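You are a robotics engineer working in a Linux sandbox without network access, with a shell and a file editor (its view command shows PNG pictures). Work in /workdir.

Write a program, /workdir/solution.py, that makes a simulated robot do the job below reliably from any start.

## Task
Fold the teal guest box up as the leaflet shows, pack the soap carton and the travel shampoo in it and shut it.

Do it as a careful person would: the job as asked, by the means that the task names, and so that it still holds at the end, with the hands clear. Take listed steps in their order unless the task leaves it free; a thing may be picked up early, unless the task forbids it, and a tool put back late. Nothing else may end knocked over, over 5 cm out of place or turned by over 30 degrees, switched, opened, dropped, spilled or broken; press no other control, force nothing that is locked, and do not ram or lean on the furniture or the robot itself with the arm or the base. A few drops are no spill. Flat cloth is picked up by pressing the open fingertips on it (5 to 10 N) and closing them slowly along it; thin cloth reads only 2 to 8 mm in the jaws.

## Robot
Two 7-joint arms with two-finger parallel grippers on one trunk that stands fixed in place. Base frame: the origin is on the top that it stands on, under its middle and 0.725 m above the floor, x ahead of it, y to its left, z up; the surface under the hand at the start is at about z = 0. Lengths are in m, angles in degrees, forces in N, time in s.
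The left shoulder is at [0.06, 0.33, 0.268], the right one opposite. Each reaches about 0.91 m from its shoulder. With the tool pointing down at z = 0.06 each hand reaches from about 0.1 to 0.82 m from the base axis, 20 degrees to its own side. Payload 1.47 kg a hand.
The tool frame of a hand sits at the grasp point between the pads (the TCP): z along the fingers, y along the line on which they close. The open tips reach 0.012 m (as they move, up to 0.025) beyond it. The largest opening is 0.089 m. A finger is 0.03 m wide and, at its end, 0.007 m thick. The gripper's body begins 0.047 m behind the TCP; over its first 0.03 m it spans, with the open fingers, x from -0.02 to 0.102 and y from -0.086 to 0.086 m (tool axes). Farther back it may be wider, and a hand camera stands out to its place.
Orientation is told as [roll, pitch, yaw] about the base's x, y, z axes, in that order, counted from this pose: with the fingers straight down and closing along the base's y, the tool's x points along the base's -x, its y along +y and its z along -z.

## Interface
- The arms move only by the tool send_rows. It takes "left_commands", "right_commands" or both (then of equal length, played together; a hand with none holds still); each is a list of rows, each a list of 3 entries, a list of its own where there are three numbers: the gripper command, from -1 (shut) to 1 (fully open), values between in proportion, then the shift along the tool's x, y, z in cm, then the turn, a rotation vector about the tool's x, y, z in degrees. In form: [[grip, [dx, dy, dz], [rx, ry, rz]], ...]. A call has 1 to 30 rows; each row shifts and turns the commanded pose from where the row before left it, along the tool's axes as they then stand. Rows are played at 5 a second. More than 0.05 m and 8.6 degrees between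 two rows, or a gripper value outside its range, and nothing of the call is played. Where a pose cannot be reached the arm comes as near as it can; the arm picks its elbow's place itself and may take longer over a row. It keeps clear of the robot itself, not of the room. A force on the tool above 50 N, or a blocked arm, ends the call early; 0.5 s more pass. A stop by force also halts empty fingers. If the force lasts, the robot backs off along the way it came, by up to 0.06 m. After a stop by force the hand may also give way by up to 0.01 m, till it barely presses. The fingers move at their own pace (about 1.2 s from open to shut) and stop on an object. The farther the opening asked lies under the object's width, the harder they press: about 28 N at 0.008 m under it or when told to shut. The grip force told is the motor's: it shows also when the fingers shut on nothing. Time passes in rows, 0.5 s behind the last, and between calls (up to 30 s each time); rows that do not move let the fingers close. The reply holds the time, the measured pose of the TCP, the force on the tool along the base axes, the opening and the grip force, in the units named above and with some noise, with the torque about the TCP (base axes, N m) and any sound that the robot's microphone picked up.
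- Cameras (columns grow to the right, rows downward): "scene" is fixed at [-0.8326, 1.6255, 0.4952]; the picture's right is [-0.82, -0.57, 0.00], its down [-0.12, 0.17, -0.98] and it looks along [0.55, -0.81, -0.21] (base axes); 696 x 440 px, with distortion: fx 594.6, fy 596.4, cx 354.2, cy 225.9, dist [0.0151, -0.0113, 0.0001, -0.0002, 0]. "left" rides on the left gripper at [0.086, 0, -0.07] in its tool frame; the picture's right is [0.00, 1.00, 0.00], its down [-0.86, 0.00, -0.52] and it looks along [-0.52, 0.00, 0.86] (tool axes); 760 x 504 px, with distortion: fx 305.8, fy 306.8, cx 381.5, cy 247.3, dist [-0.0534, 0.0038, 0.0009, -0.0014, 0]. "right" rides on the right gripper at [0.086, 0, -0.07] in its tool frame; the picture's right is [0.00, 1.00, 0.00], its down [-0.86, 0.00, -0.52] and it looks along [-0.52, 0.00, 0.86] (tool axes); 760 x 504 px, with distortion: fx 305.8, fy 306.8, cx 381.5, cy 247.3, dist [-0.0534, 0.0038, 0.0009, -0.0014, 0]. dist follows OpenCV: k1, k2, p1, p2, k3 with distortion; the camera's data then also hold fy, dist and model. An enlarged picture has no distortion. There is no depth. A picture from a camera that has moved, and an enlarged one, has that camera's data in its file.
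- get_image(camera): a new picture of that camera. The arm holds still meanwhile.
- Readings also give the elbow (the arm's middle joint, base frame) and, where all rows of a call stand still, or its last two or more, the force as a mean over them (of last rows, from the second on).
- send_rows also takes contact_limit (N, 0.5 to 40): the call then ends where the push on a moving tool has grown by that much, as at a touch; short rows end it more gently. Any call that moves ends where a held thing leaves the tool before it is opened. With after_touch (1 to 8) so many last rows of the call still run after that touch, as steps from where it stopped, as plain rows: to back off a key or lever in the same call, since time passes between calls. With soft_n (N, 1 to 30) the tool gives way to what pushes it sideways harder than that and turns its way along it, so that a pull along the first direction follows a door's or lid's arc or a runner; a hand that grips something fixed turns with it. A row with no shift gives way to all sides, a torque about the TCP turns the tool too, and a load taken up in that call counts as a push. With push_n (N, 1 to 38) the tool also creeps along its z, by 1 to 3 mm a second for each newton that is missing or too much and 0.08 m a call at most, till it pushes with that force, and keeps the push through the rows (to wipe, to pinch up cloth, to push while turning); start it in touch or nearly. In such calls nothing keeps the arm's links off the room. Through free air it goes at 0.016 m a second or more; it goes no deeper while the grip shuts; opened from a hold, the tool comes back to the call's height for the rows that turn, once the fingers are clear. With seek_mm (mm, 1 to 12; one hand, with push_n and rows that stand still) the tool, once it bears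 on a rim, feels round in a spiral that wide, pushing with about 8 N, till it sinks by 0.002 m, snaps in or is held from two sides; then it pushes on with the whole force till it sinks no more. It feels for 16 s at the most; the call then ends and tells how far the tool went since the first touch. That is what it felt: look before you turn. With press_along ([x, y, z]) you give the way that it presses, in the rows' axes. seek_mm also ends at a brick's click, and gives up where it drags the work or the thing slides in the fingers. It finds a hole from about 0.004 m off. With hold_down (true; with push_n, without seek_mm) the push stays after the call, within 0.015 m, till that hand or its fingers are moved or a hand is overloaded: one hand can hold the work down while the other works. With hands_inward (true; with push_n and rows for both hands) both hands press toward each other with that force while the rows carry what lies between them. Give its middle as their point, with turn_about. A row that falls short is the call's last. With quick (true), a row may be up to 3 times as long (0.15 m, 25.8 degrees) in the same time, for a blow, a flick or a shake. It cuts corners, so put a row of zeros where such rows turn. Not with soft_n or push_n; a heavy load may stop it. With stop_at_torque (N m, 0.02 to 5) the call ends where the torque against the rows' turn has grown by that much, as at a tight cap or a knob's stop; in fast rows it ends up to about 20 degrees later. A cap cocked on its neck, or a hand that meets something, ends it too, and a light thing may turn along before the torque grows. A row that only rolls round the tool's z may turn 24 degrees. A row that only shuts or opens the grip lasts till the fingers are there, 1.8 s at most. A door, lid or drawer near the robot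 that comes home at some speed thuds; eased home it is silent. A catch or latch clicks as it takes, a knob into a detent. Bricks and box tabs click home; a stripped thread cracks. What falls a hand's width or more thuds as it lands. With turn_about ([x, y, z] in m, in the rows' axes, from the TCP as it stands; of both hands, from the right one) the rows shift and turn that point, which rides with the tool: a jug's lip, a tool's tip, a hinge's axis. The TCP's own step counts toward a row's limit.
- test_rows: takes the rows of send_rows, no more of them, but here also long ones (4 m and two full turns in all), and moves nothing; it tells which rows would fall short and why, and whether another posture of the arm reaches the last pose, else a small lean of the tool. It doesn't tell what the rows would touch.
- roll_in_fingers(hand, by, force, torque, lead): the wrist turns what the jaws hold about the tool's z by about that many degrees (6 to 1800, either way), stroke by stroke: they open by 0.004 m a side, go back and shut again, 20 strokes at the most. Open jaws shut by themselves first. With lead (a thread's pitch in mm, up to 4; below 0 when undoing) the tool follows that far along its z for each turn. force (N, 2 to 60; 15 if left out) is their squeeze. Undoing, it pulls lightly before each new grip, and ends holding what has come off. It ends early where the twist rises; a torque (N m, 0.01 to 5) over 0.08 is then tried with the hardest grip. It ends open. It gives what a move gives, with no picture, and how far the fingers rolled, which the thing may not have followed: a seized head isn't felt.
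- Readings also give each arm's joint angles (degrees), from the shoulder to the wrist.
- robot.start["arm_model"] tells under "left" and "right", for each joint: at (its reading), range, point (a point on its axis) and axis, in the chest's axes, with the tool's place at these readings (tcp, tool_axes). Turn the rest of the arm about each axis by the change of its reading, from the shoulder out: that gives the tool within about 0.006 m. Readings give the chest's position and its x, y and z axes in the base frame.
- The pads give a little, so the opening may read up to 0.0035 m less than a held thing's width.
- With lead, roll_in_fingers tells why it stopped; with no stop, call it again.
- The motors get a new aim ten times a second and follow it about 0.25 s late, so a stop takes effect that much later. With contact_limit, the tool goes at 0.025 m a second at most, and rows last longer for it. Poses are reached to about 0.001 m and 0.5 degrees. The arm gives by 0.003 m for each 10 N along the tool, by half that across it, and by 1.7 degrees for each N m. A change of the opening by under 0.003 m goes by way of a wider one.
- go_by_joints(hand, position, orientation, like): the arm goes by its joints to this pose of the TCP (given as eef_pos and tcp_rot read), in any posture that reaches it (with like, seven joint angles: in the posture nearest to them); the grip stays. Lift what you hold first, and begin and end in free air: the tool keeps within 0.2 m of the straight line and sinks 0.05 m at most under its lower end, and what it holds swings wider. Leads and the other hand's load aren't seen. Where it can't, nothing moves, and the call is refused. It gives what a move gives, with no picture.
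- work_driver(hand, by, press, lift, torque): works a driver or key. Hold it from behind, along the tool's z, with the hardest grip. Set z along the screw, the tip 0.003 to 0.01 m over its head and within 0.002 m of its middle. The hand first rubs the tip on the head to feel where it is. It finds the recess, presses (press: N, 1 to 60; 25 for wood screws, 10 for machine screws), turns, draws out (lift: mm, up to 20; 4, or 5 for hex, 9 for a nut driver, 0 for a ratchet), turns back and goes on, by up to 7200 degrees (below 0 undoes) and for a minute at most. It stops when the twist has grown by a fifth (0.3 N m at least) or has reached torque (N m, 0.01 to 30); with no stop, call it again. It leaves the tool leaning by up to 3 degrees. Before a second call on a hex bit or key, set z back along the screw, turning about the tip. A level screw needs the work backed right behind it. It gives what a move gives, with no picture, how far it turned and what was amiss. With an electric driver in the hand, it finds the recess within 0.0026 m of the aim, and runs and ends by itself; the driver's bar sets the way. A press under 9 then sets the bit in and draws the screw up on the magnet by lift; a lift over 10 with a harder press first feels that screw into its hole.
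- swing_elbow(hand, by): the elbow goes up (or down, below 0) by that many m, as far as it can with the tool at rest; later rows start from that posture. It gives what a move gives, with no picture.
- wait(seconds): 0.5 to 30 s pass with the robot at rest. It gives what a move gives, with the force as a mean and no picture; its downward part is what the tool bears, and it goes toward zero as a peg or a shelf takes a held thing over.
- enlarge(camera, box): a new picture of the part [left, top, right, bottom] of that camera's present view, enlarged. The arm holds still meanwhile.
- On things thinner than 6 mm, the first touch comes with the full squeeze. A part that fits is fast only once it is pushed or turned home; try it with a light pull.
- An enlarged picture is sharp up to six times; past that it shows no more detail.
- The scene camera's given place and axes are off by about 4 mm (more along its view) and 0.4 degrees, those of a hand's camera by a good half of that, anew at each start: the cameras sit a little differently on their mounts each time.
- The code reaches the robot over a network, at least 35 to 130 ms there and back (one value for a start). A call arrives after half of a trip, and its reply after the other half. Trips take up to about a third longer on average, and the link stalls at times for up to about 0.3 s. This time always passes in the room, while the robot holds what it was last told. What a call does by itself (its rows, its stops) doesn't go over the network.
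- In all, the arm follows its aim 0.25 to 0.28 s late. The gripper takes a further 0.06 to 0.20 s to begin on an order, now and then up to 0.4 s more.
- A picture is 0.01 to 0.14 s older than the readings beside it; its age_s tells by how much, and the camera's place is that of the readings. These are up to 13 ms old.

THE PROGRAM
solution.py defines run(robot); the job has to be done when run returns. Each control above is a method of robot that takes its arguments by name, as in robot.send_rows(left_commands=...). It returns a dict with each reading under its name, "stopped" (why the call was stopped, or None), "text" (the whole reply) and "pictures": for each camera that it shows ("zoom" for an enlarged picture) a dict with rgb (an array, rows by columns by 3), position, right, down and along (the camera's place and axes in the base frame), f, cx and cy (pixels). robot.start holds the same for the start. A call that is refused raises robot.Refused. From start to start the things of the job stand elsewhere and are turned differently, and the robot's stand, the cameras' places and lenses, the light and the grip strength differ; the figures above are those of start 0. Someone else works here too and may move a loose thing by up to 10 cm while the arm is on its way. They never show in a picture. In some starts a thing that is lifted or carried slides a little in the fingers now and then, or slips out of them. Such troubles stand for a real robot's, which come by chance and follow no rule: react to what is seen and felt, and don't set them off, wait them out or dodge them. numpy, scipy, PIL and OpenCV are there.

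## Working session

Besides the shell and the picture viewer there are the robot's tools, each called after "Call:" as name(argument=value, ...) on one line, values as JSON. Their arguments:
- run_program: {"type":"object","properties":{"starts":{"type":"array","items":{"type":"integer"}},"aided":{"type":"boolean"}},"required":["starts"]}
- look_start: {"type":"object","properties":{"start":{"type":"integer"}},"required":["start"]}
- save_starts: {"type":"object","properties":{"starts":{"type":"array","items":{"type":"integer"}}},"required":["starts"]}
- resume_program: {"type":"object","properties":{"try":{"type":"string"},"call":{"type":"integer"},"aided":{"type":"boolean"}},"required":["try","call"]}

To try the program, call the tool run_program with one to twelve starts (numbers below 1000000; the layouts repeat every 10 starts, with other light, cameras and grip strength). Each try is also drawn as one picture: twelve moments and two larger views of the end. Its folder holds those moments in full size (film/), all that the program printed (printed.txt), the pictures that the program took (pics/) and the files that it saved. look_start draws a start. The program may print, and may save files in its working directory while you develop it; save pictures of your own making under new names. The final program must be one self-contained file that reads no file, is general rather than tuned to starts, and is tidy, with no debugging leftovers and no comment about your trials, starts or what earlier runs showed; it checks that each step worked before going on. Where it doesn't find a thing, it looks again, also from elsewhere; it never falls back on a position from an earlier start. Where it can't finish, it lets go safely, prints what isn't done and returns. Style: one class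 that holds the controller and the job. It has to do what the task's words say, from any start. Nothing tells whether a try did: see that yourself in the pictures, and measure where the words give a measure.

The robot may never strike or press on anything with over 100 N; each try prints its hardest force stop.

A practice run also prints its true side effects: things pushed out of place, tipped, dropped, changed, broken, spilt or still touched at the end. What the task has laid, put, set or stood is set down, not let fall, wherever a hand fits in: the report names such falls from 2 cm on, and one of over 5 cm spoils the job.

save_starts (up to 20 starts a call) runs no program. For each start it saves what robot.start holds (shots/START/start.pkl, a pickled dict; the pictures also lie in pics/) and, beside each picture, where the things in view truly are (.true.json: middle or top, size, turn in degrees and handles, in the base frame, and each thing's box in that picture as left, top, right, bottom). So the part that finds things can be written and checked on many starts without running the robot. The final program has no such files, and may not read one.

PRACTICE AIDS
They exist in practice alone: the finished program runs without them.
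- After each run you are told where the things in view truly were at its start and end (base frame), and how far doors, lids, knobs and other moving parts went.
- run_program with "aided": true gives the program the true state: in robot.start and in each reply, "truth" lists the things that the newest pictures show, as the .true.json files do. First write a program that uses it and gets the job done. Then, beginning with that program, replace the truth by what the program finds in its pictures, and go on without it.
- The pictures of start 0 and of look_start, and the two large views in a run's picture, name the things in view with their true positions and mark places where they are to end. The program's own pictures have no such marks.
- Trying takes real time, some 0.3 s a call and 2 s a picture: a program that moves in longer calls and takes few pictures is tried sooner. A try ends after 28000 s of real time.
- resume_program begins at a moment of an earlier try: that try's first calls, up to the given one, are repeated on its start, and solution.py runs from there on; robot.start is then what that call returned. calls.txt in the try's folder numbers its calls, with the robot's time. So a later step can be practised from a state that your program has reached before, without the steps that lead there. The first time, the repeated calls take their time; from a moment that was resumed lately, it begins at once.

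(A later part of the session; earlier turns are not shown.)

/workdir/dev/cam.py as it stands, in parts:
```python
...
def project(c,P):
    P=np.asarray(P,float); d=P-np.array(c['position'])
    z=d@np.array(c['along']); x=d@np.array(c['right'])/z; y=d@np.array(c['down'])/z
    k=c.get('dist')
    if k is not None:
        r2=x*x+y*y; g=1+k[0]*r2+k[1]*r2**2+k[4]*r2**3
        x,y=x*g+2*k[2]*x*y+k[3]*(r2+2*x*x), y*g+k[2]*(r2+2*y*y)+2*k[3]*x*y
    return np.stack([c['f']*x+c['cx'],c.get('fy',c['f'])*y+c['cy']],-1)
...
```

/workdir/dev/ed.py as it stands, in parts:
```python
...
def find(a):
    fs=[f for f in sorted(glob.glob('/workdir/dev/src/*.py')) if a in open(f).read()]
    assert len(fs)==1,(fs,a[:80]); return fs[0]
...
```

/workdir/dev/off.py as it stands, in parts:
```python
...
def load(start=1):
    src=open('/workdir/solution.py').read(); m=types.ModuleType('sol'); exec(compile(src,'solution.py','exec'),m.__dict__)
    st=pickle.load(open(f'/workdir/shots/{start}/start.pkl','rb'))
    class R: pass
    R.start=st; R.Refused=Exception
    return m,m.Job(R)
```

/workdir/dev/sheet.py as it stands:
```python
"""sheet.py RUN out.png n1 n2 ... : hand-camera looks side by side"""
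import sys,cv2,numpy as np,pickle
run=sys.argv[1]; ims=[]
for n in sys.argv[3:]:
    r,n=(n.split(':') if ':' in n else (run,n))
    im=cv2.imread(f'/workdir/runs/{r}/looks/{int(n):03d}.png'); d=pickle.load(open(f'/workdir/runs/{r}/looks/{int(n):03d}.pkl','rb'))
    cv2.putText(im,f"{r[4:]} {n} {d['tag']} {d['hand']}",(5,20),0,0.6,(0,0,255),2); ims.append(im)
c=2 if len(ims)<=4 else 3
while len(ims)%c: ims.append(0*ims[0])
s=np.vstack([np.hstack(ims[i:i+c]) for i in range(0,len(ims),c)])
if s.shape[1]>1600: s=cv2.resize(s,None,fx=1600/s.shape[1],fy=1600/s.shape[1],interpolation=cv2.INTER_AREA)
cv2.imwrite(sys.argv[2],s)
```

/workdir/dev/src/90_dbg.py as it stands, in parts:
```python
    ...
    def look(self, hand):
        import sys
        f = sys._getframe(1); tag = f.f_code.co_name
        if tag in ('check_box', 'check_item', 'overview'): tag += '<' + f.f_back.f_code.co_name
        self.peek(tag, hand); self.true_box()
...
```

View /tmp/a.png

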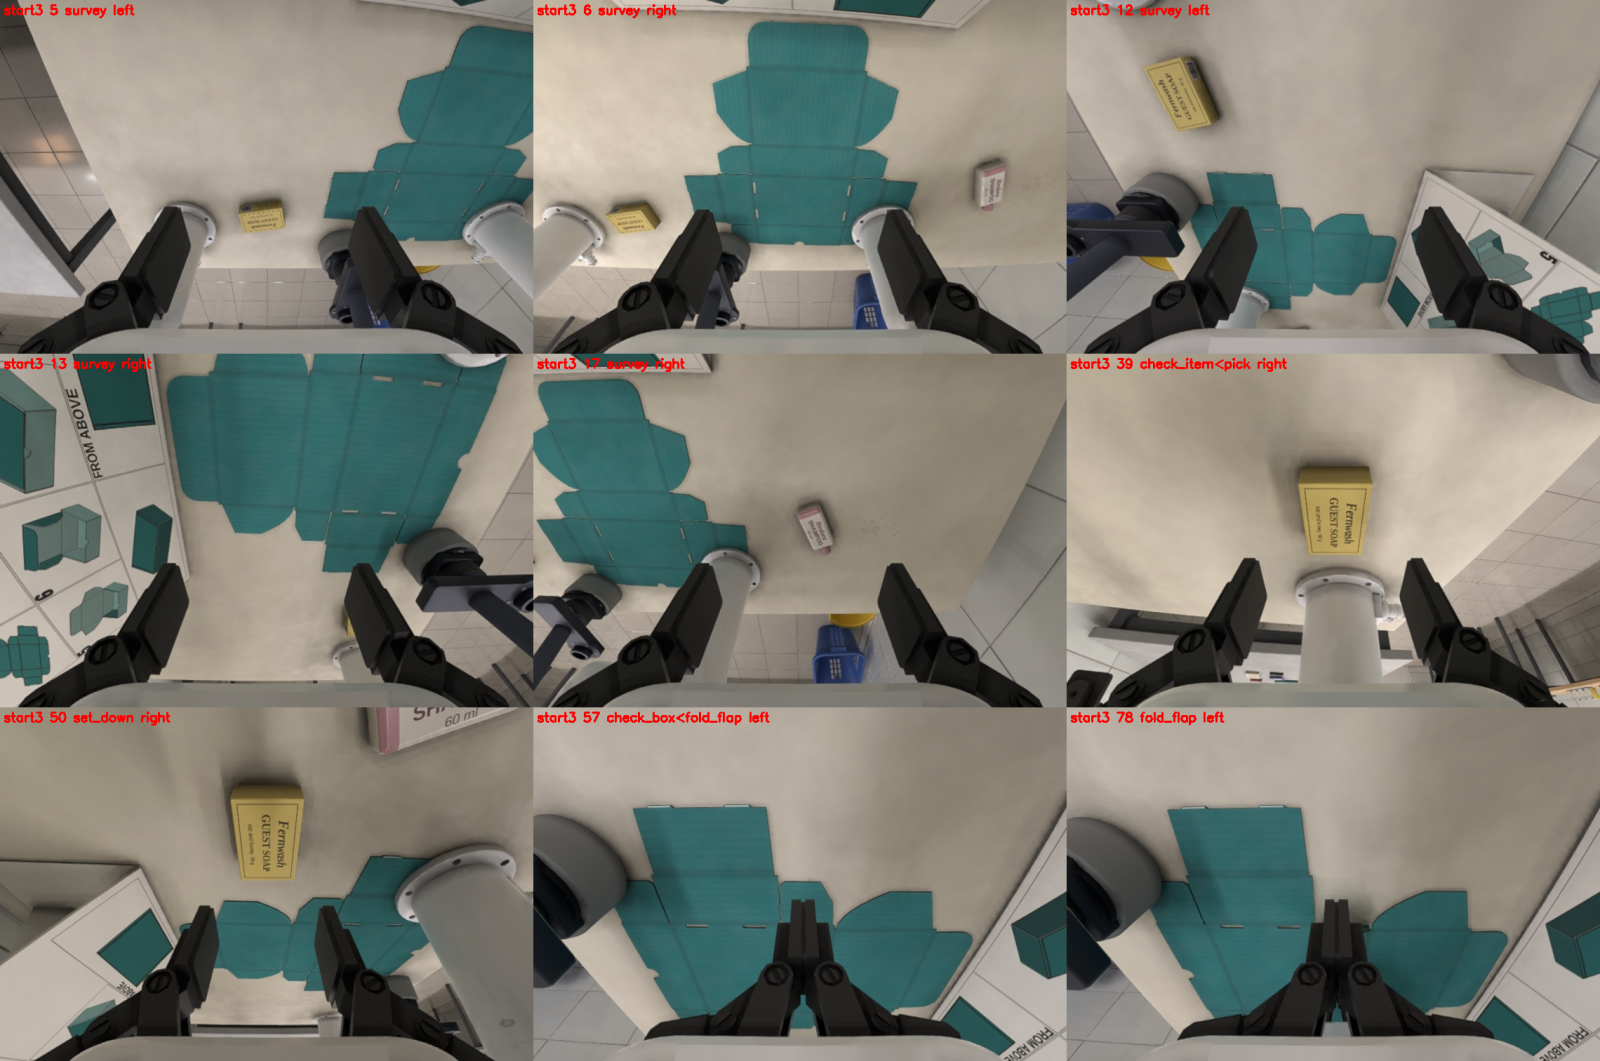

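View /tmp/b.png

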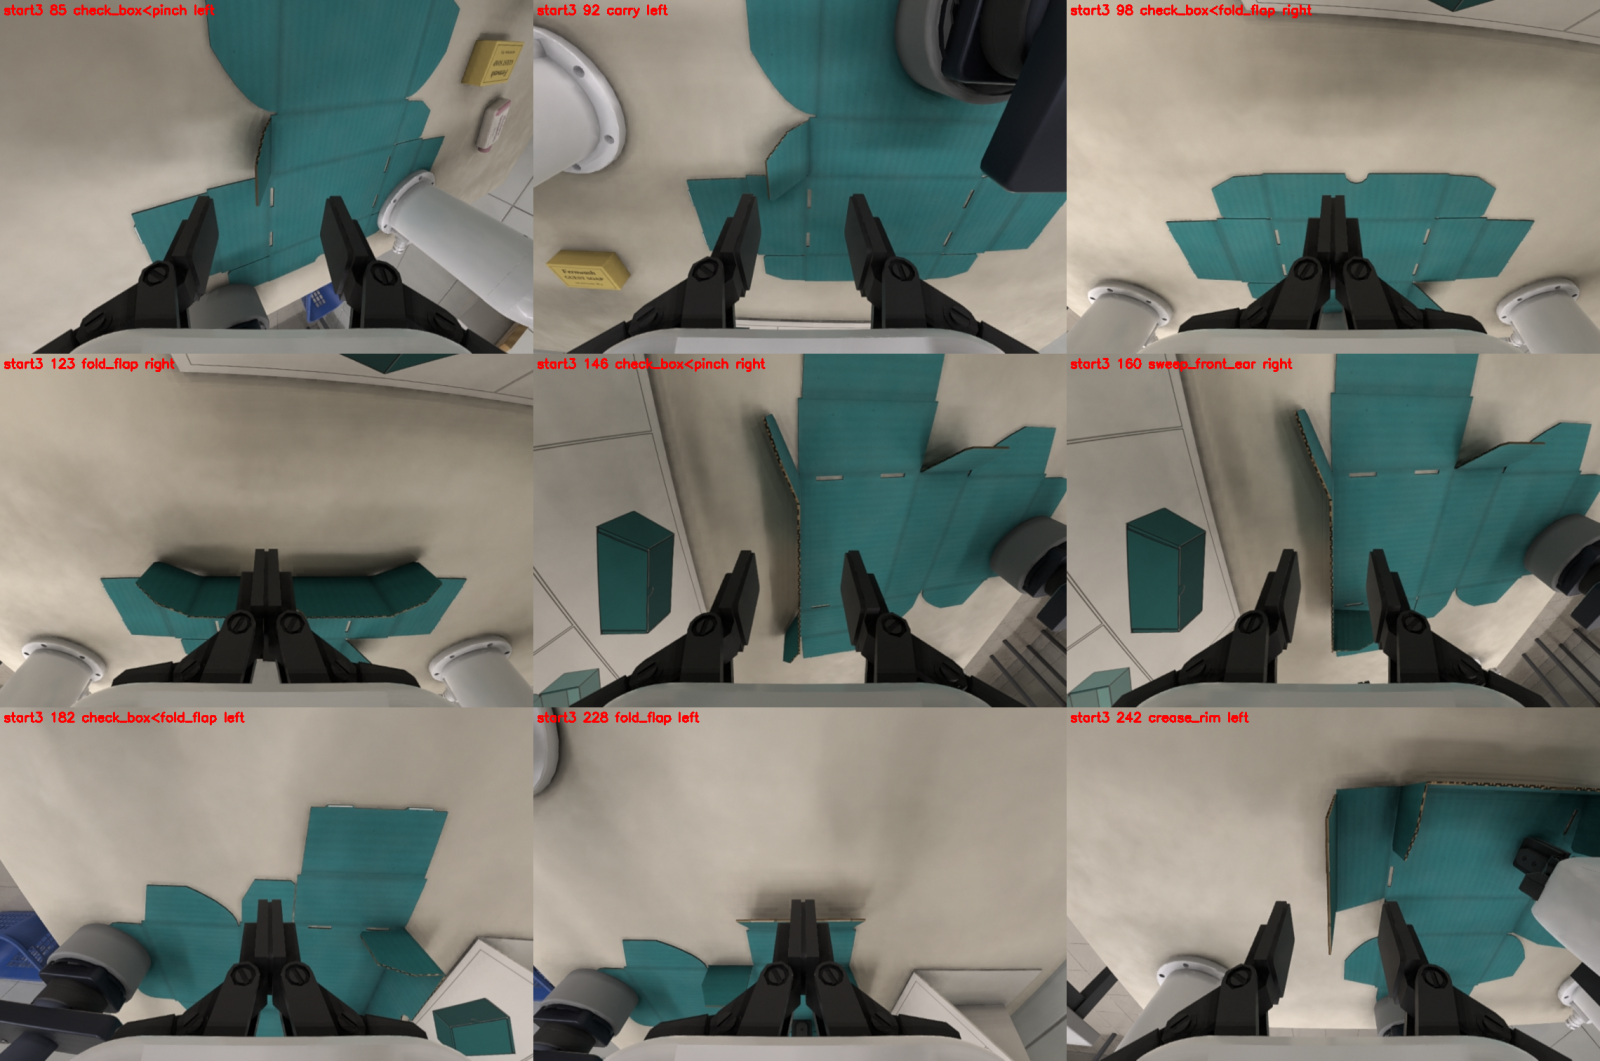

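```bash
cd /workdir; python3 dev/sheet.py 040_start3 /tmp/a.png 298 305 329 351 358 363 374 392 396; python3 dev/sheet.py 040_start3 /tmp/b.png 411 416 426 430 445 449 455 470 471
```

```text
(no output)
```

View /tmp/a.png

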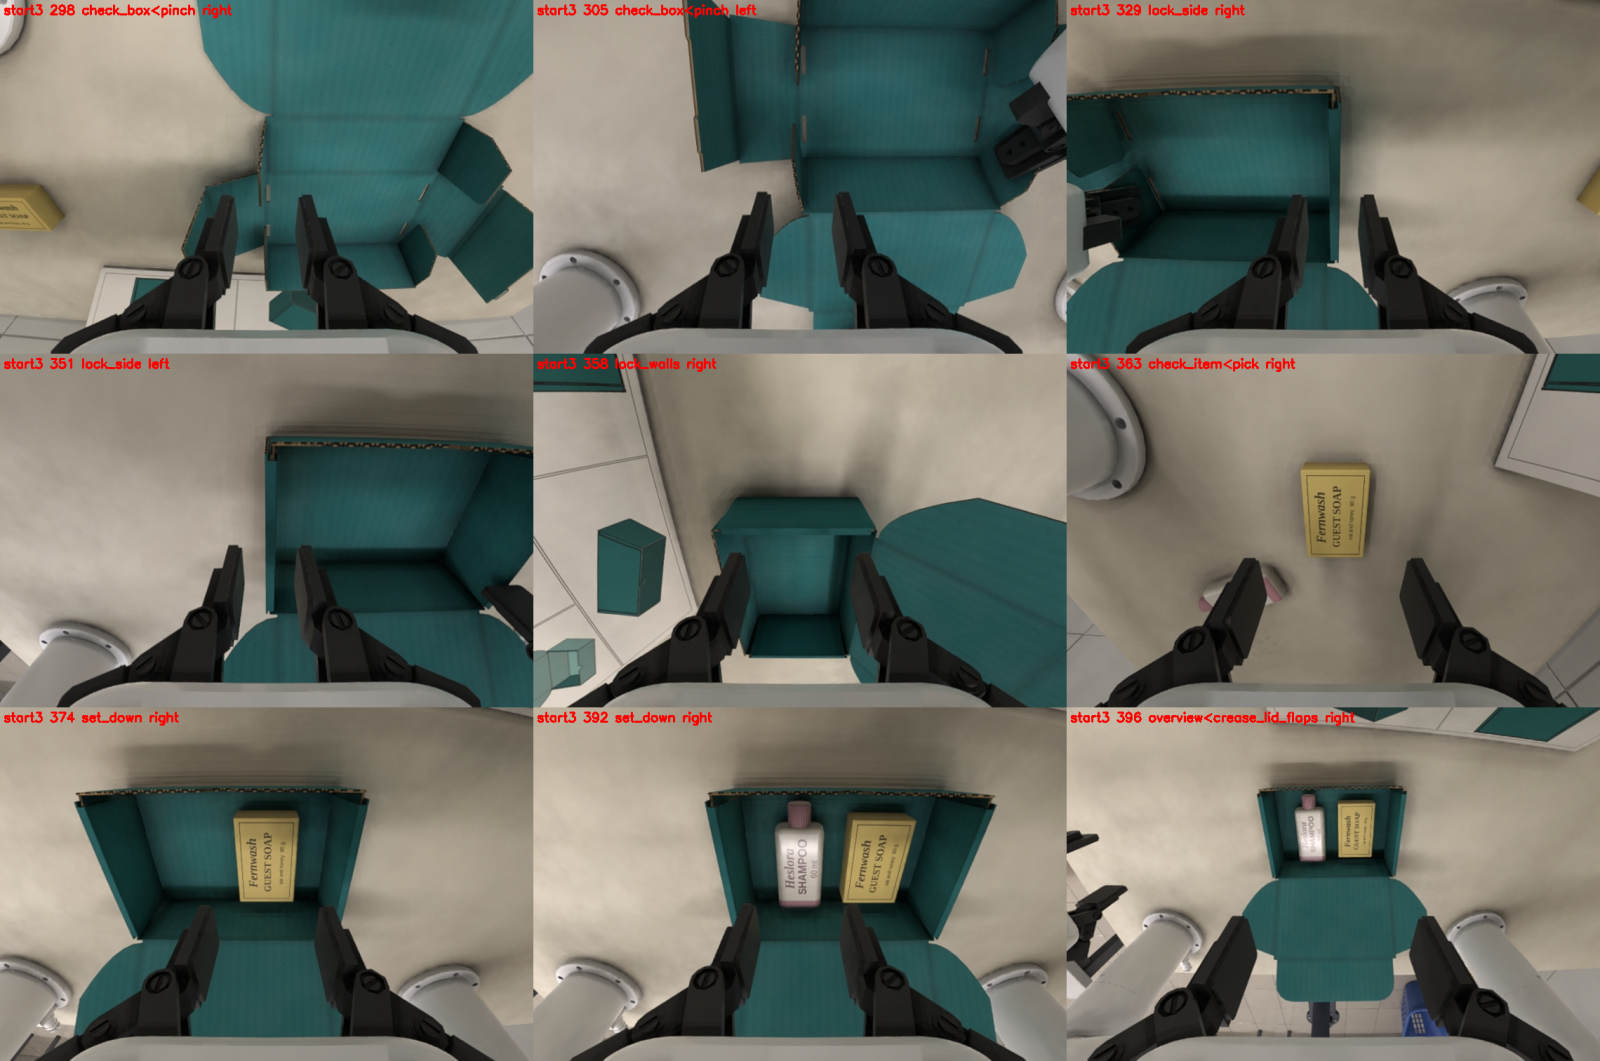

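View /tmp/b.png

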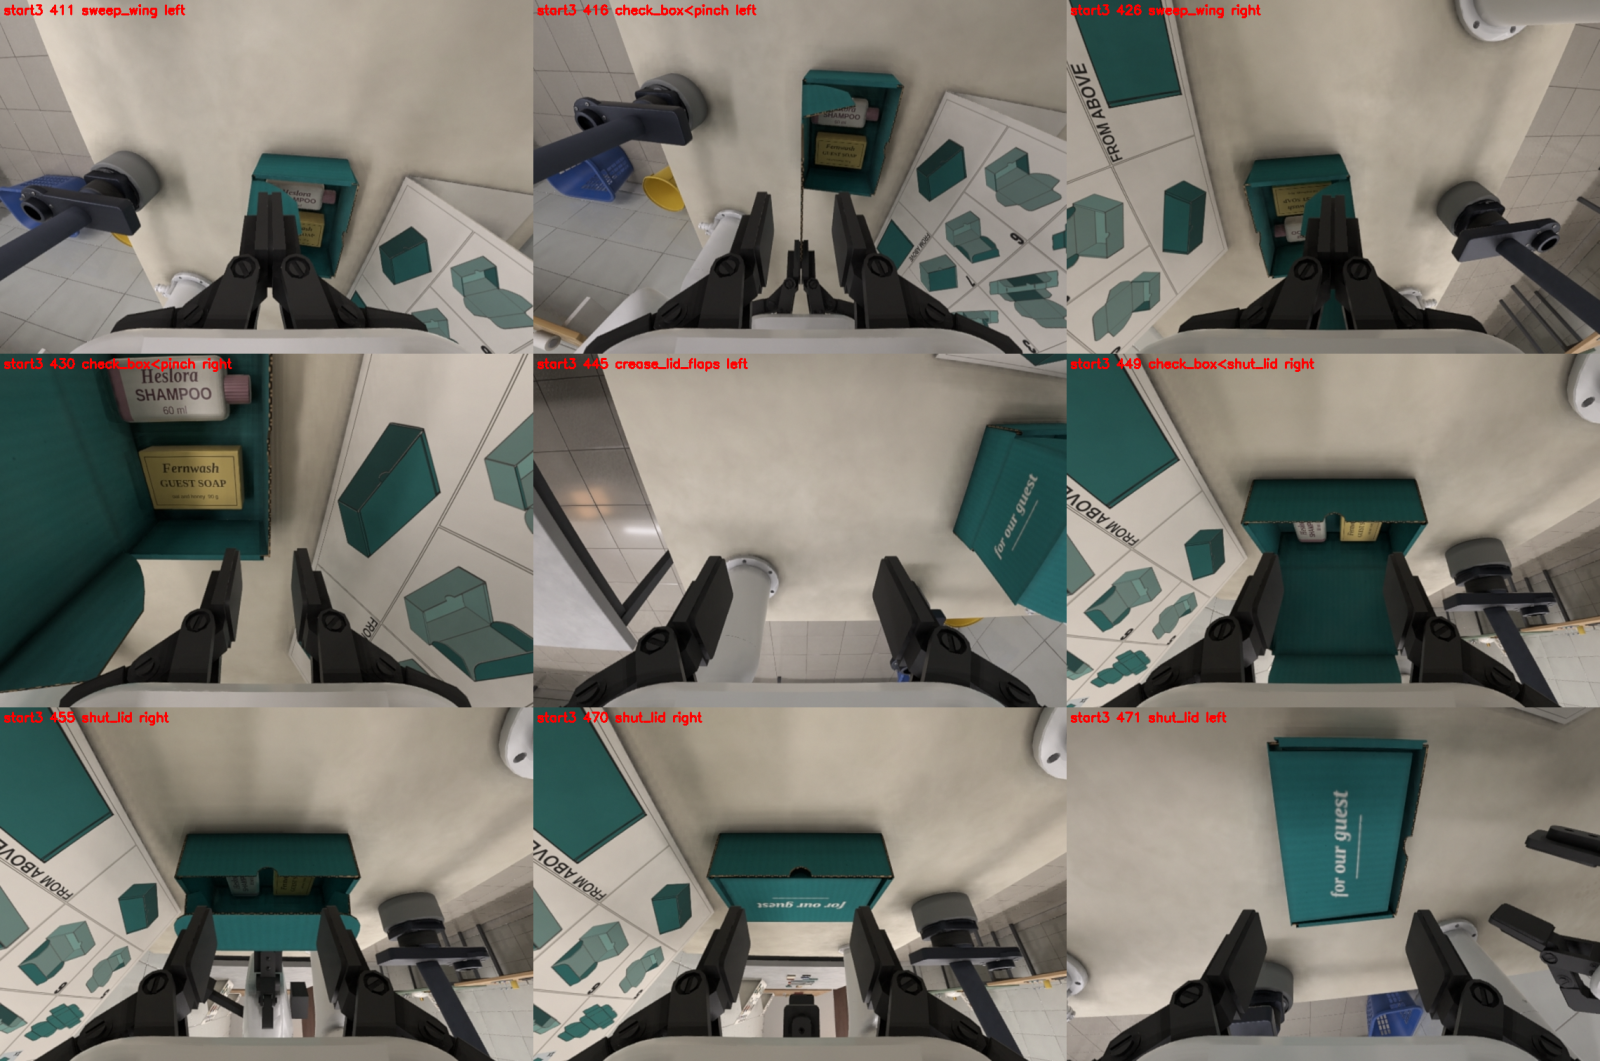

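```bash
cd /workdir; ls -d runs/03[4-9]* runs/040* | sed 's/runs.//' | tr '\n' ' '; python3 - <<'EOF'
import pickle,glob,cv2,numpy as np
ims=[]
for s in (0,1,2,4,5,6,7,8,9,17,27,22):
    r=sorted(glob.glob(f'runs/0[34]*_start{s}/looks'))[-1]
    fs=[f for f in sorted(glob.glob(r+'/*.pkl')) if pickle.load(open(f,'rb'))['tag']=='survey']
    f=fs[s%2]; im=cv2.imread(f[:-3]+'png'); cv2.putText(im,f[5:],(5,20),0,0.7,(0,0,255),2); ims.append(im)
s=np.vstack([np.hstack(ims[i:i+3]) for i in range(0,12,3)]); cv2.imwrite('/tmp/a.png',cv2.resize(s,None,fx=.66,fy=.66,interpolation=cv2.INTER_AREA))
d=pickle.load(open('runs/040_start3/looks/392.pkl','rb'))
print(d['cam']); 
for t in d['truth'][:5]: print(t)
print([t for t in d['truth'] if 'now' not in t])
EOF
```

```text
034_start0 034_start1 034_start17 034_start2 034_start27 034_start3 034_start4 034_start6 034_start7 034_start9 035_start17 035_start27 035_start37 035_start7 036_start0 036_start1 036_start17 036_start2 036_start27 036_start37 036_start4 036_start5 036_start6 036_start7 036_start8 036_start9 037_start1 037_start12 037_start17 037_start2 037_start27 037_start37 037_start4 037_start47 037_start57 037_start6 037_start7 037_start9 038_start1 038_start11 038_start12 038_start17 038_start2 038_start22 038_start27 038_start37 038_start4 038_start6 038_start7 038_start9 039_start1 039_start11 039_start12 039_start17 039_start2 039_start22 039_start27 039_start37 039_start4 039_start6 039_start7 040_start1 040_start17 040_start2 040_start22 040_start27 040_start3 040_start37 040_start4 040_start6 040_start7 040_start9 {'position': array([0.3791, 0.0119, 0.1931]), 'right': array([ 0.0175, -0.9998,  0.0011]), 'down': array([-0.8555, -0.0144,  0.5175]), 'along': array([-0.5174, -0.0101, -0.8556]), 'f': 305.8, 'cx': 381.5, 'cy':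 247.3, 'fy': 306.8, 'dist': array([-0.0534,  0.0038,  0.0009, -0.0014,  0.    ]), 'model': 'radial', 'age_s': 0.127}
{'name': 'teal guest box', 'centre': [0.295, -0.022, 0.001], 'size': [0.181, 0.117, 0.002], 'yaw': 91.0, 'tilt': 0, 'foot_top_z': [0.0, 0.002]}
{'name': 'soap carton', 'centre': [0.294, -0.056, 0.014], 'size': [0.082, 0.052, 0.024], 'yaw': 1.0, 'tilt': 0, 'foot_top_z': [0.002, 0.026]}
{'name': 'teal guest box inside', 'top': [0.291, -0.022, 0.002], 'size': [0.142, 0.091], 'yaw': 91.0}
{'name': 'travel shampoo', 'centre': [0.292, 0.013, 0.013], 'size': [0.103, 0.042, 0.022], 'yaw': 1.0, 'tilt': 0, 'foot_top_z': [0.002, 0.024]}
{'name': 'teal guest box right wall top', 'centre': [0.293, 0.067, 0.059], 'moves': 'turns', 'axis': [1.0, 0.02, 0.0], 'pivot': [0.293, 0.069, 0.059], 'now': 88.6, 'shut_open': [90.0, 0.0]}
[{'name': 'teal guest box', 'centre': [0.295, -0.022, 0.001], 'size': [0.181, 0.117, 0.002], 'yaw': 91.0, 'tilt': 0, 'foot_top_z': [0.0, 0.002]}, {'name': 'soap carton', 'centre': [0.294, -0.056, 0.014], 'size': [0.082, 0.052, 0.024], 'yaw': 1.0, 'tilt': 0, 'foot_top_z': [0.002, 0.026]}, {'name': 'teal guest box inside', 'top': [0.291, -0.022, 0.002], 'size': [0.142, 0.091], 'yaw': 91.0}, {'name': 'travel shampoo', 'centre': [0.292, 0.013, 0.013], 'size': [0.103, 0.042, 0.022], 'yaw': 1.0, 'tilt': 0, 'foot_top_z': [0.002, 0.024]}]
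```

View /tmp/a.png

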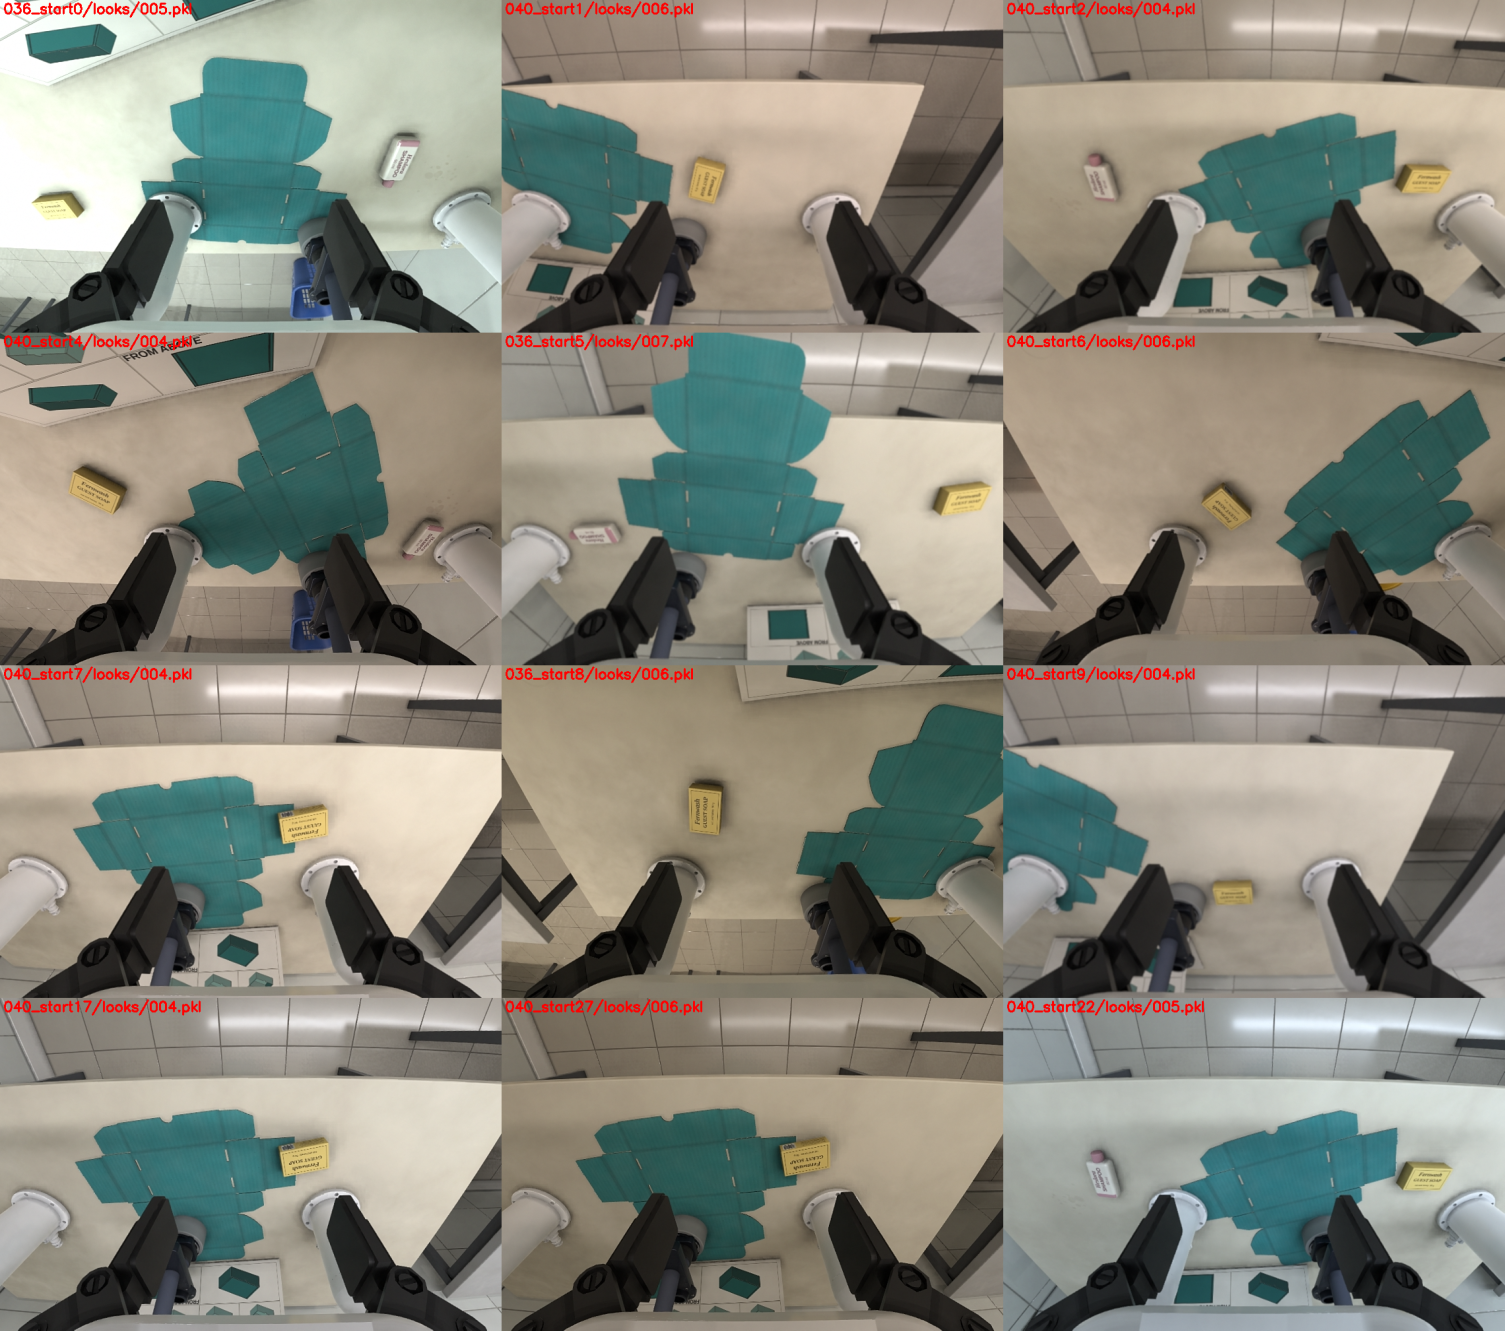

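```bash
cd /workdir; mkdir -p dev/v; cat > dev/v/data.py <<'EOF'
import pickle,glob,cv2,numpy as np,os
def looks(run):
    return [f[:-4] for f in sorted(glob.glob(f'/workdir/runs/{run}/looks/*.pkl'))]
def meta(f): return pickle.load(open(f+'.pkl','rb'))
def rgb(f): return cv2.imread(f+'.png')[...,::-1].copy()
def runs(pat='0[34]*'): return [os.path.basename(r) for r in sorted(glob.glob('/workdir/runs/'+pat)) if os.path.isdir(r+'/looks')]
def seen(d): return {t['name'].replace('teal guest box ',''):t for t in d['truth']}
EOF
cat > /tmp/c.py <<'EOF'
import sys; sys.path[:0]=['/workdir/dev/v','/workdir/dev']
from data import *; from cam import project
ims=[]; done=set()
for r in runs()[::-1]:
    s=r.split('_')[1]
    if s in done: continue
    for f in looks(r):
        d=meta(f)
        if d['tag'].startswith('check_item') and 'travel shampoo' in seen(d):
            t=seen(d)['travel shampoo']; p=project(d['cam'],t['centre'])
            if abs(p[0]-380)<60 and 110<p[1]<390:
                im=rgb(f); x,y=p.astype(int); c=im[y-100:y+100,x-70:x+70].copy(); cv2.putText(c,f"{s[5:]} y{t['yaw']:.0f} t{t['tilt']}",(2,12),0,0.45,(255,0,0),1); ims.append(c); done.add(s); break
print(len(ims))
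while len(ims)%5: ims.append(0*ims[0])
s=np.vstack([np.hstack(ims[i:i+5]) for i in range(0,len(ims),5)]); cv2.imwrite('/tmp/a.png',cv2.resize(s[...,::-1],None,fx=2,fy=2,interpolation=cv2.INTER_CUBIC))
EOF
python3 /tmp/c.py
```

```text
13
```

View /tmp/a.png

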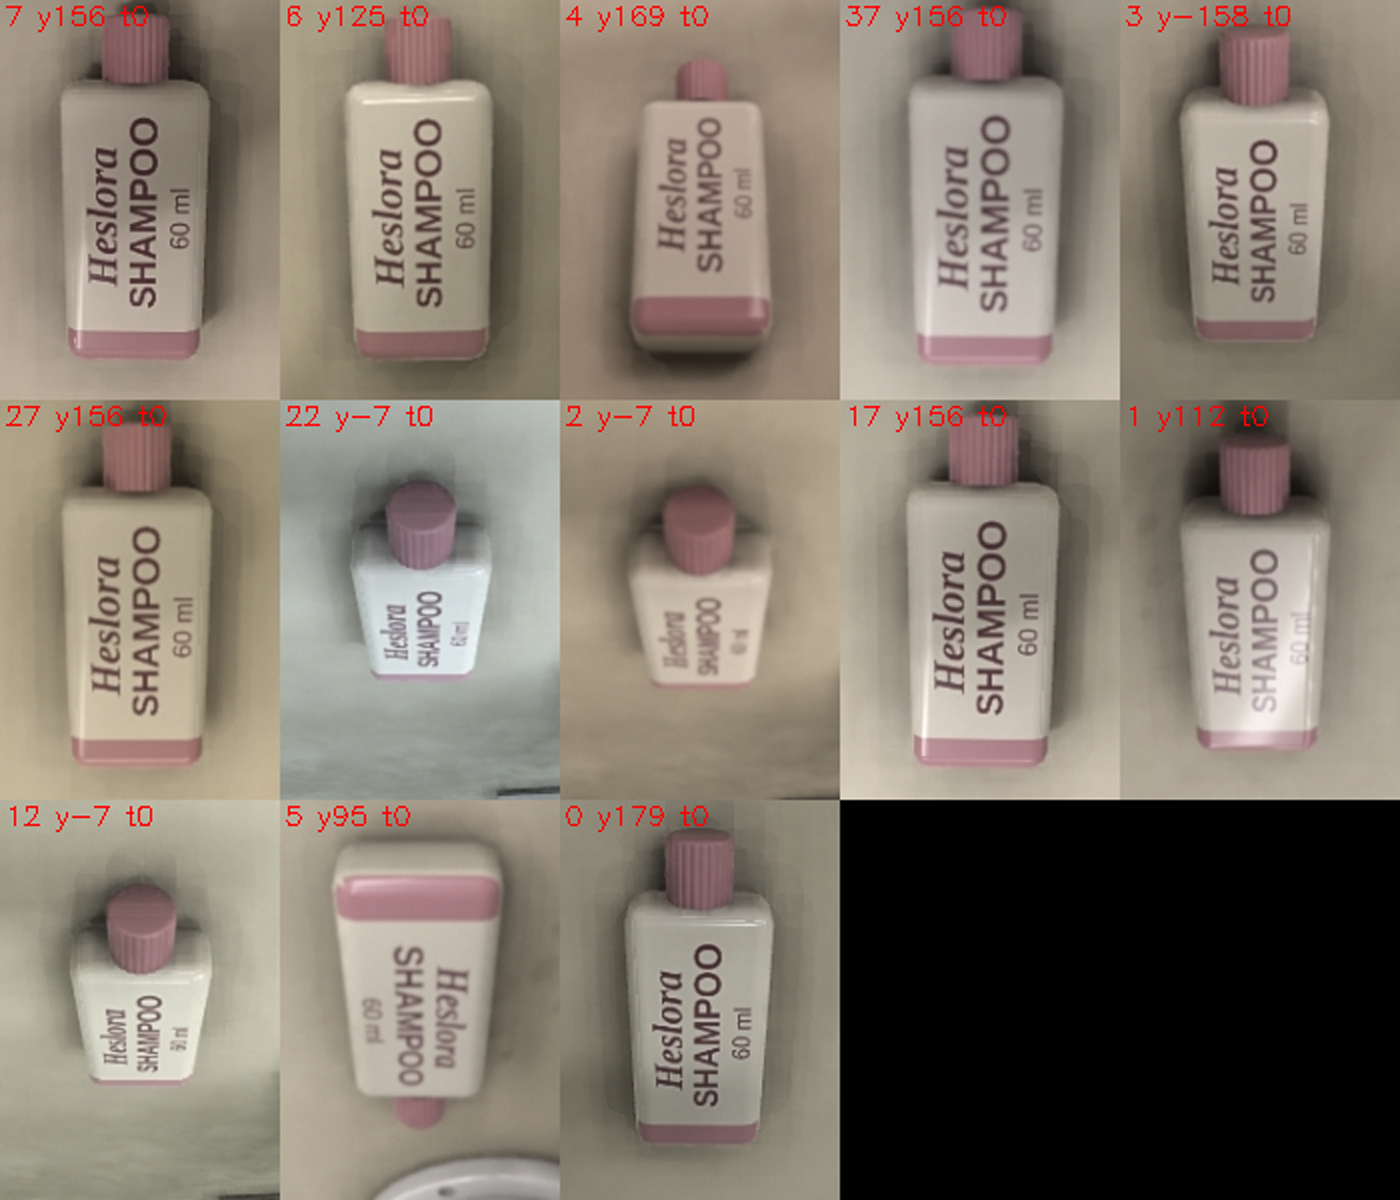

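```bash
cd /workdir; cat > /tmp/c.py <<'EOF'
import sys; sys.path[:0]=['/workdir/dev/v','/workdir/dev']
from data import *; from cam import project
np.set_printoptions(precision=2,suppress=True,linewidth=200)
def bal(im):
    f=im.astype(np.float32); s=f[::8,::8].reshape(-1,3)
    ok=(s[:,1]<1.3*s[:,0])&(s[:,1]>80)&(s.max(1)<250); t=np.median(s[ok],0); return f/t,t
done=set(); A={k:[] for k in('soap','cap','teal','table','finger','pad')}
for r in runs()[::-1]:
    s=r.split('_')[1]
    if s in done: continue
    done.add(s)
    for f in looks(r):
        d=meta(f); S=seen(d)
        if not(d['tag'] in('survey','set_down') or d['tag'].startswith('check_item')): continue
        im,t=bal(cv2.GaussianBlur(rgb(f),(0,0),1)); A['table'].append(t)
        def at(k,P,c=d['cam']):
            x,y=project(c,P).astype(int)
            if 20<x<740 and 10<y<270 and (np.array(P)-c['position'])@c['along']>0.05: A[k].append(im[y,x])
        if 'soap carton' in S:
            c=S['soap carton']; a=np.radians(c['yaw']); at('soap',np.array(c['centre'])+[0.028*np.cos(a)-.015*np.sin(a),0.028*np.sin(a)+.015*np.cos(a),0.012])
        if 'travel shampoo' in S:
            c=S['travel shampoo']; a=np.radians(c['yaw']); at('cap',np.array(c['centre'])+[0.043*np.cos(a),0.043*np.sin(a),0.008])
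        if 'teal guest box' in S and d['tag']=='survey': at('teal',S['teal guest box']['centre'])
        if d['tag']=='survey': A['finger'].append(im[400,190]); A['pad'].append(im[340,250])
for k,v in A.items():
    v=np.array(v); R,G,B=v.T; q=[0,2,10,50,90,98,100]
    print(k,len(v)); print('  G',np.percentile(G,q)); print('  (G-R)/(G+R)',np.percentile((G-R)/(G+R),q)); print('  (G-B)/(G+B)',np.percentile((G-B)/(G+B),q))
EOF
python3 /tmp/c.py
```

```text
soap 100
  G [0.83 0.91 1.04 1.15 1.25 1.37 1.5 ]
  (G-R)/(G+R) [-0.05 -0.05 -0.04 -0.04 -0.03 -0.02  0.01]
  (G-B)/(G+B) [0.15 0.16 0.18 0.2  0.21 0.22 0.23]
cap 58
  G [0.51 0.53 0.61 0.73 0.85 0.88 0.89]
  (G-R)/(G+R) [-0.14 -0.14 -0.14 -0.12 -0.11 -0.1  -0.1 ]
  (G-B)/(G+B) [-0.09 -0.08 -0.08 -0.07 -0.06 -0.05 -0.05]
teal 49
  G [0.55 0.59 0.63 0.71 0.78 0.8  0.82]
  (G-R)/(G+R) [0.35 0.35 0.36 0.37 0.38 0.39 0.39]
  (G-B)/(G+B) [-0.06 -0.05 -0.05 -0.04 -0.04 -0.03 -0.03]
table 179
  G [111.   121.56 133.6  156.   184.2  197.2  215.  ]
  (G-R)/(G+R) [-0.07 -0.07 -0.05 -0.03  0.    0.03  0.03]
  (G-B)/(G+B) [-0.    0.01  0.02  0.05  0.08  0.1   0.11]
finger 84
  G [0.04 0.05 0.07 0.15 0.24 0.28 0.3 ]
  (G-R)/(G+R) [-0.06 -0.04 -0.02  0.    0.03  0.04  0.05]
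  (G-B)/(G+B) [-0.08 -0.07 -0.04 -0.02  0.01  0.05  0.08]
pad 84
  G [0.2  0.21 0.22 0.26 0.28 0.29 0.29]
  (G-R)/(G+R) [-0.01 -0.01 -0.    0.01  0.03  0.04  0.05]
  (G-B)/(G+B) [-0.04 -0.03 -0.02 -0.    0.01  0.01  0.02]
```

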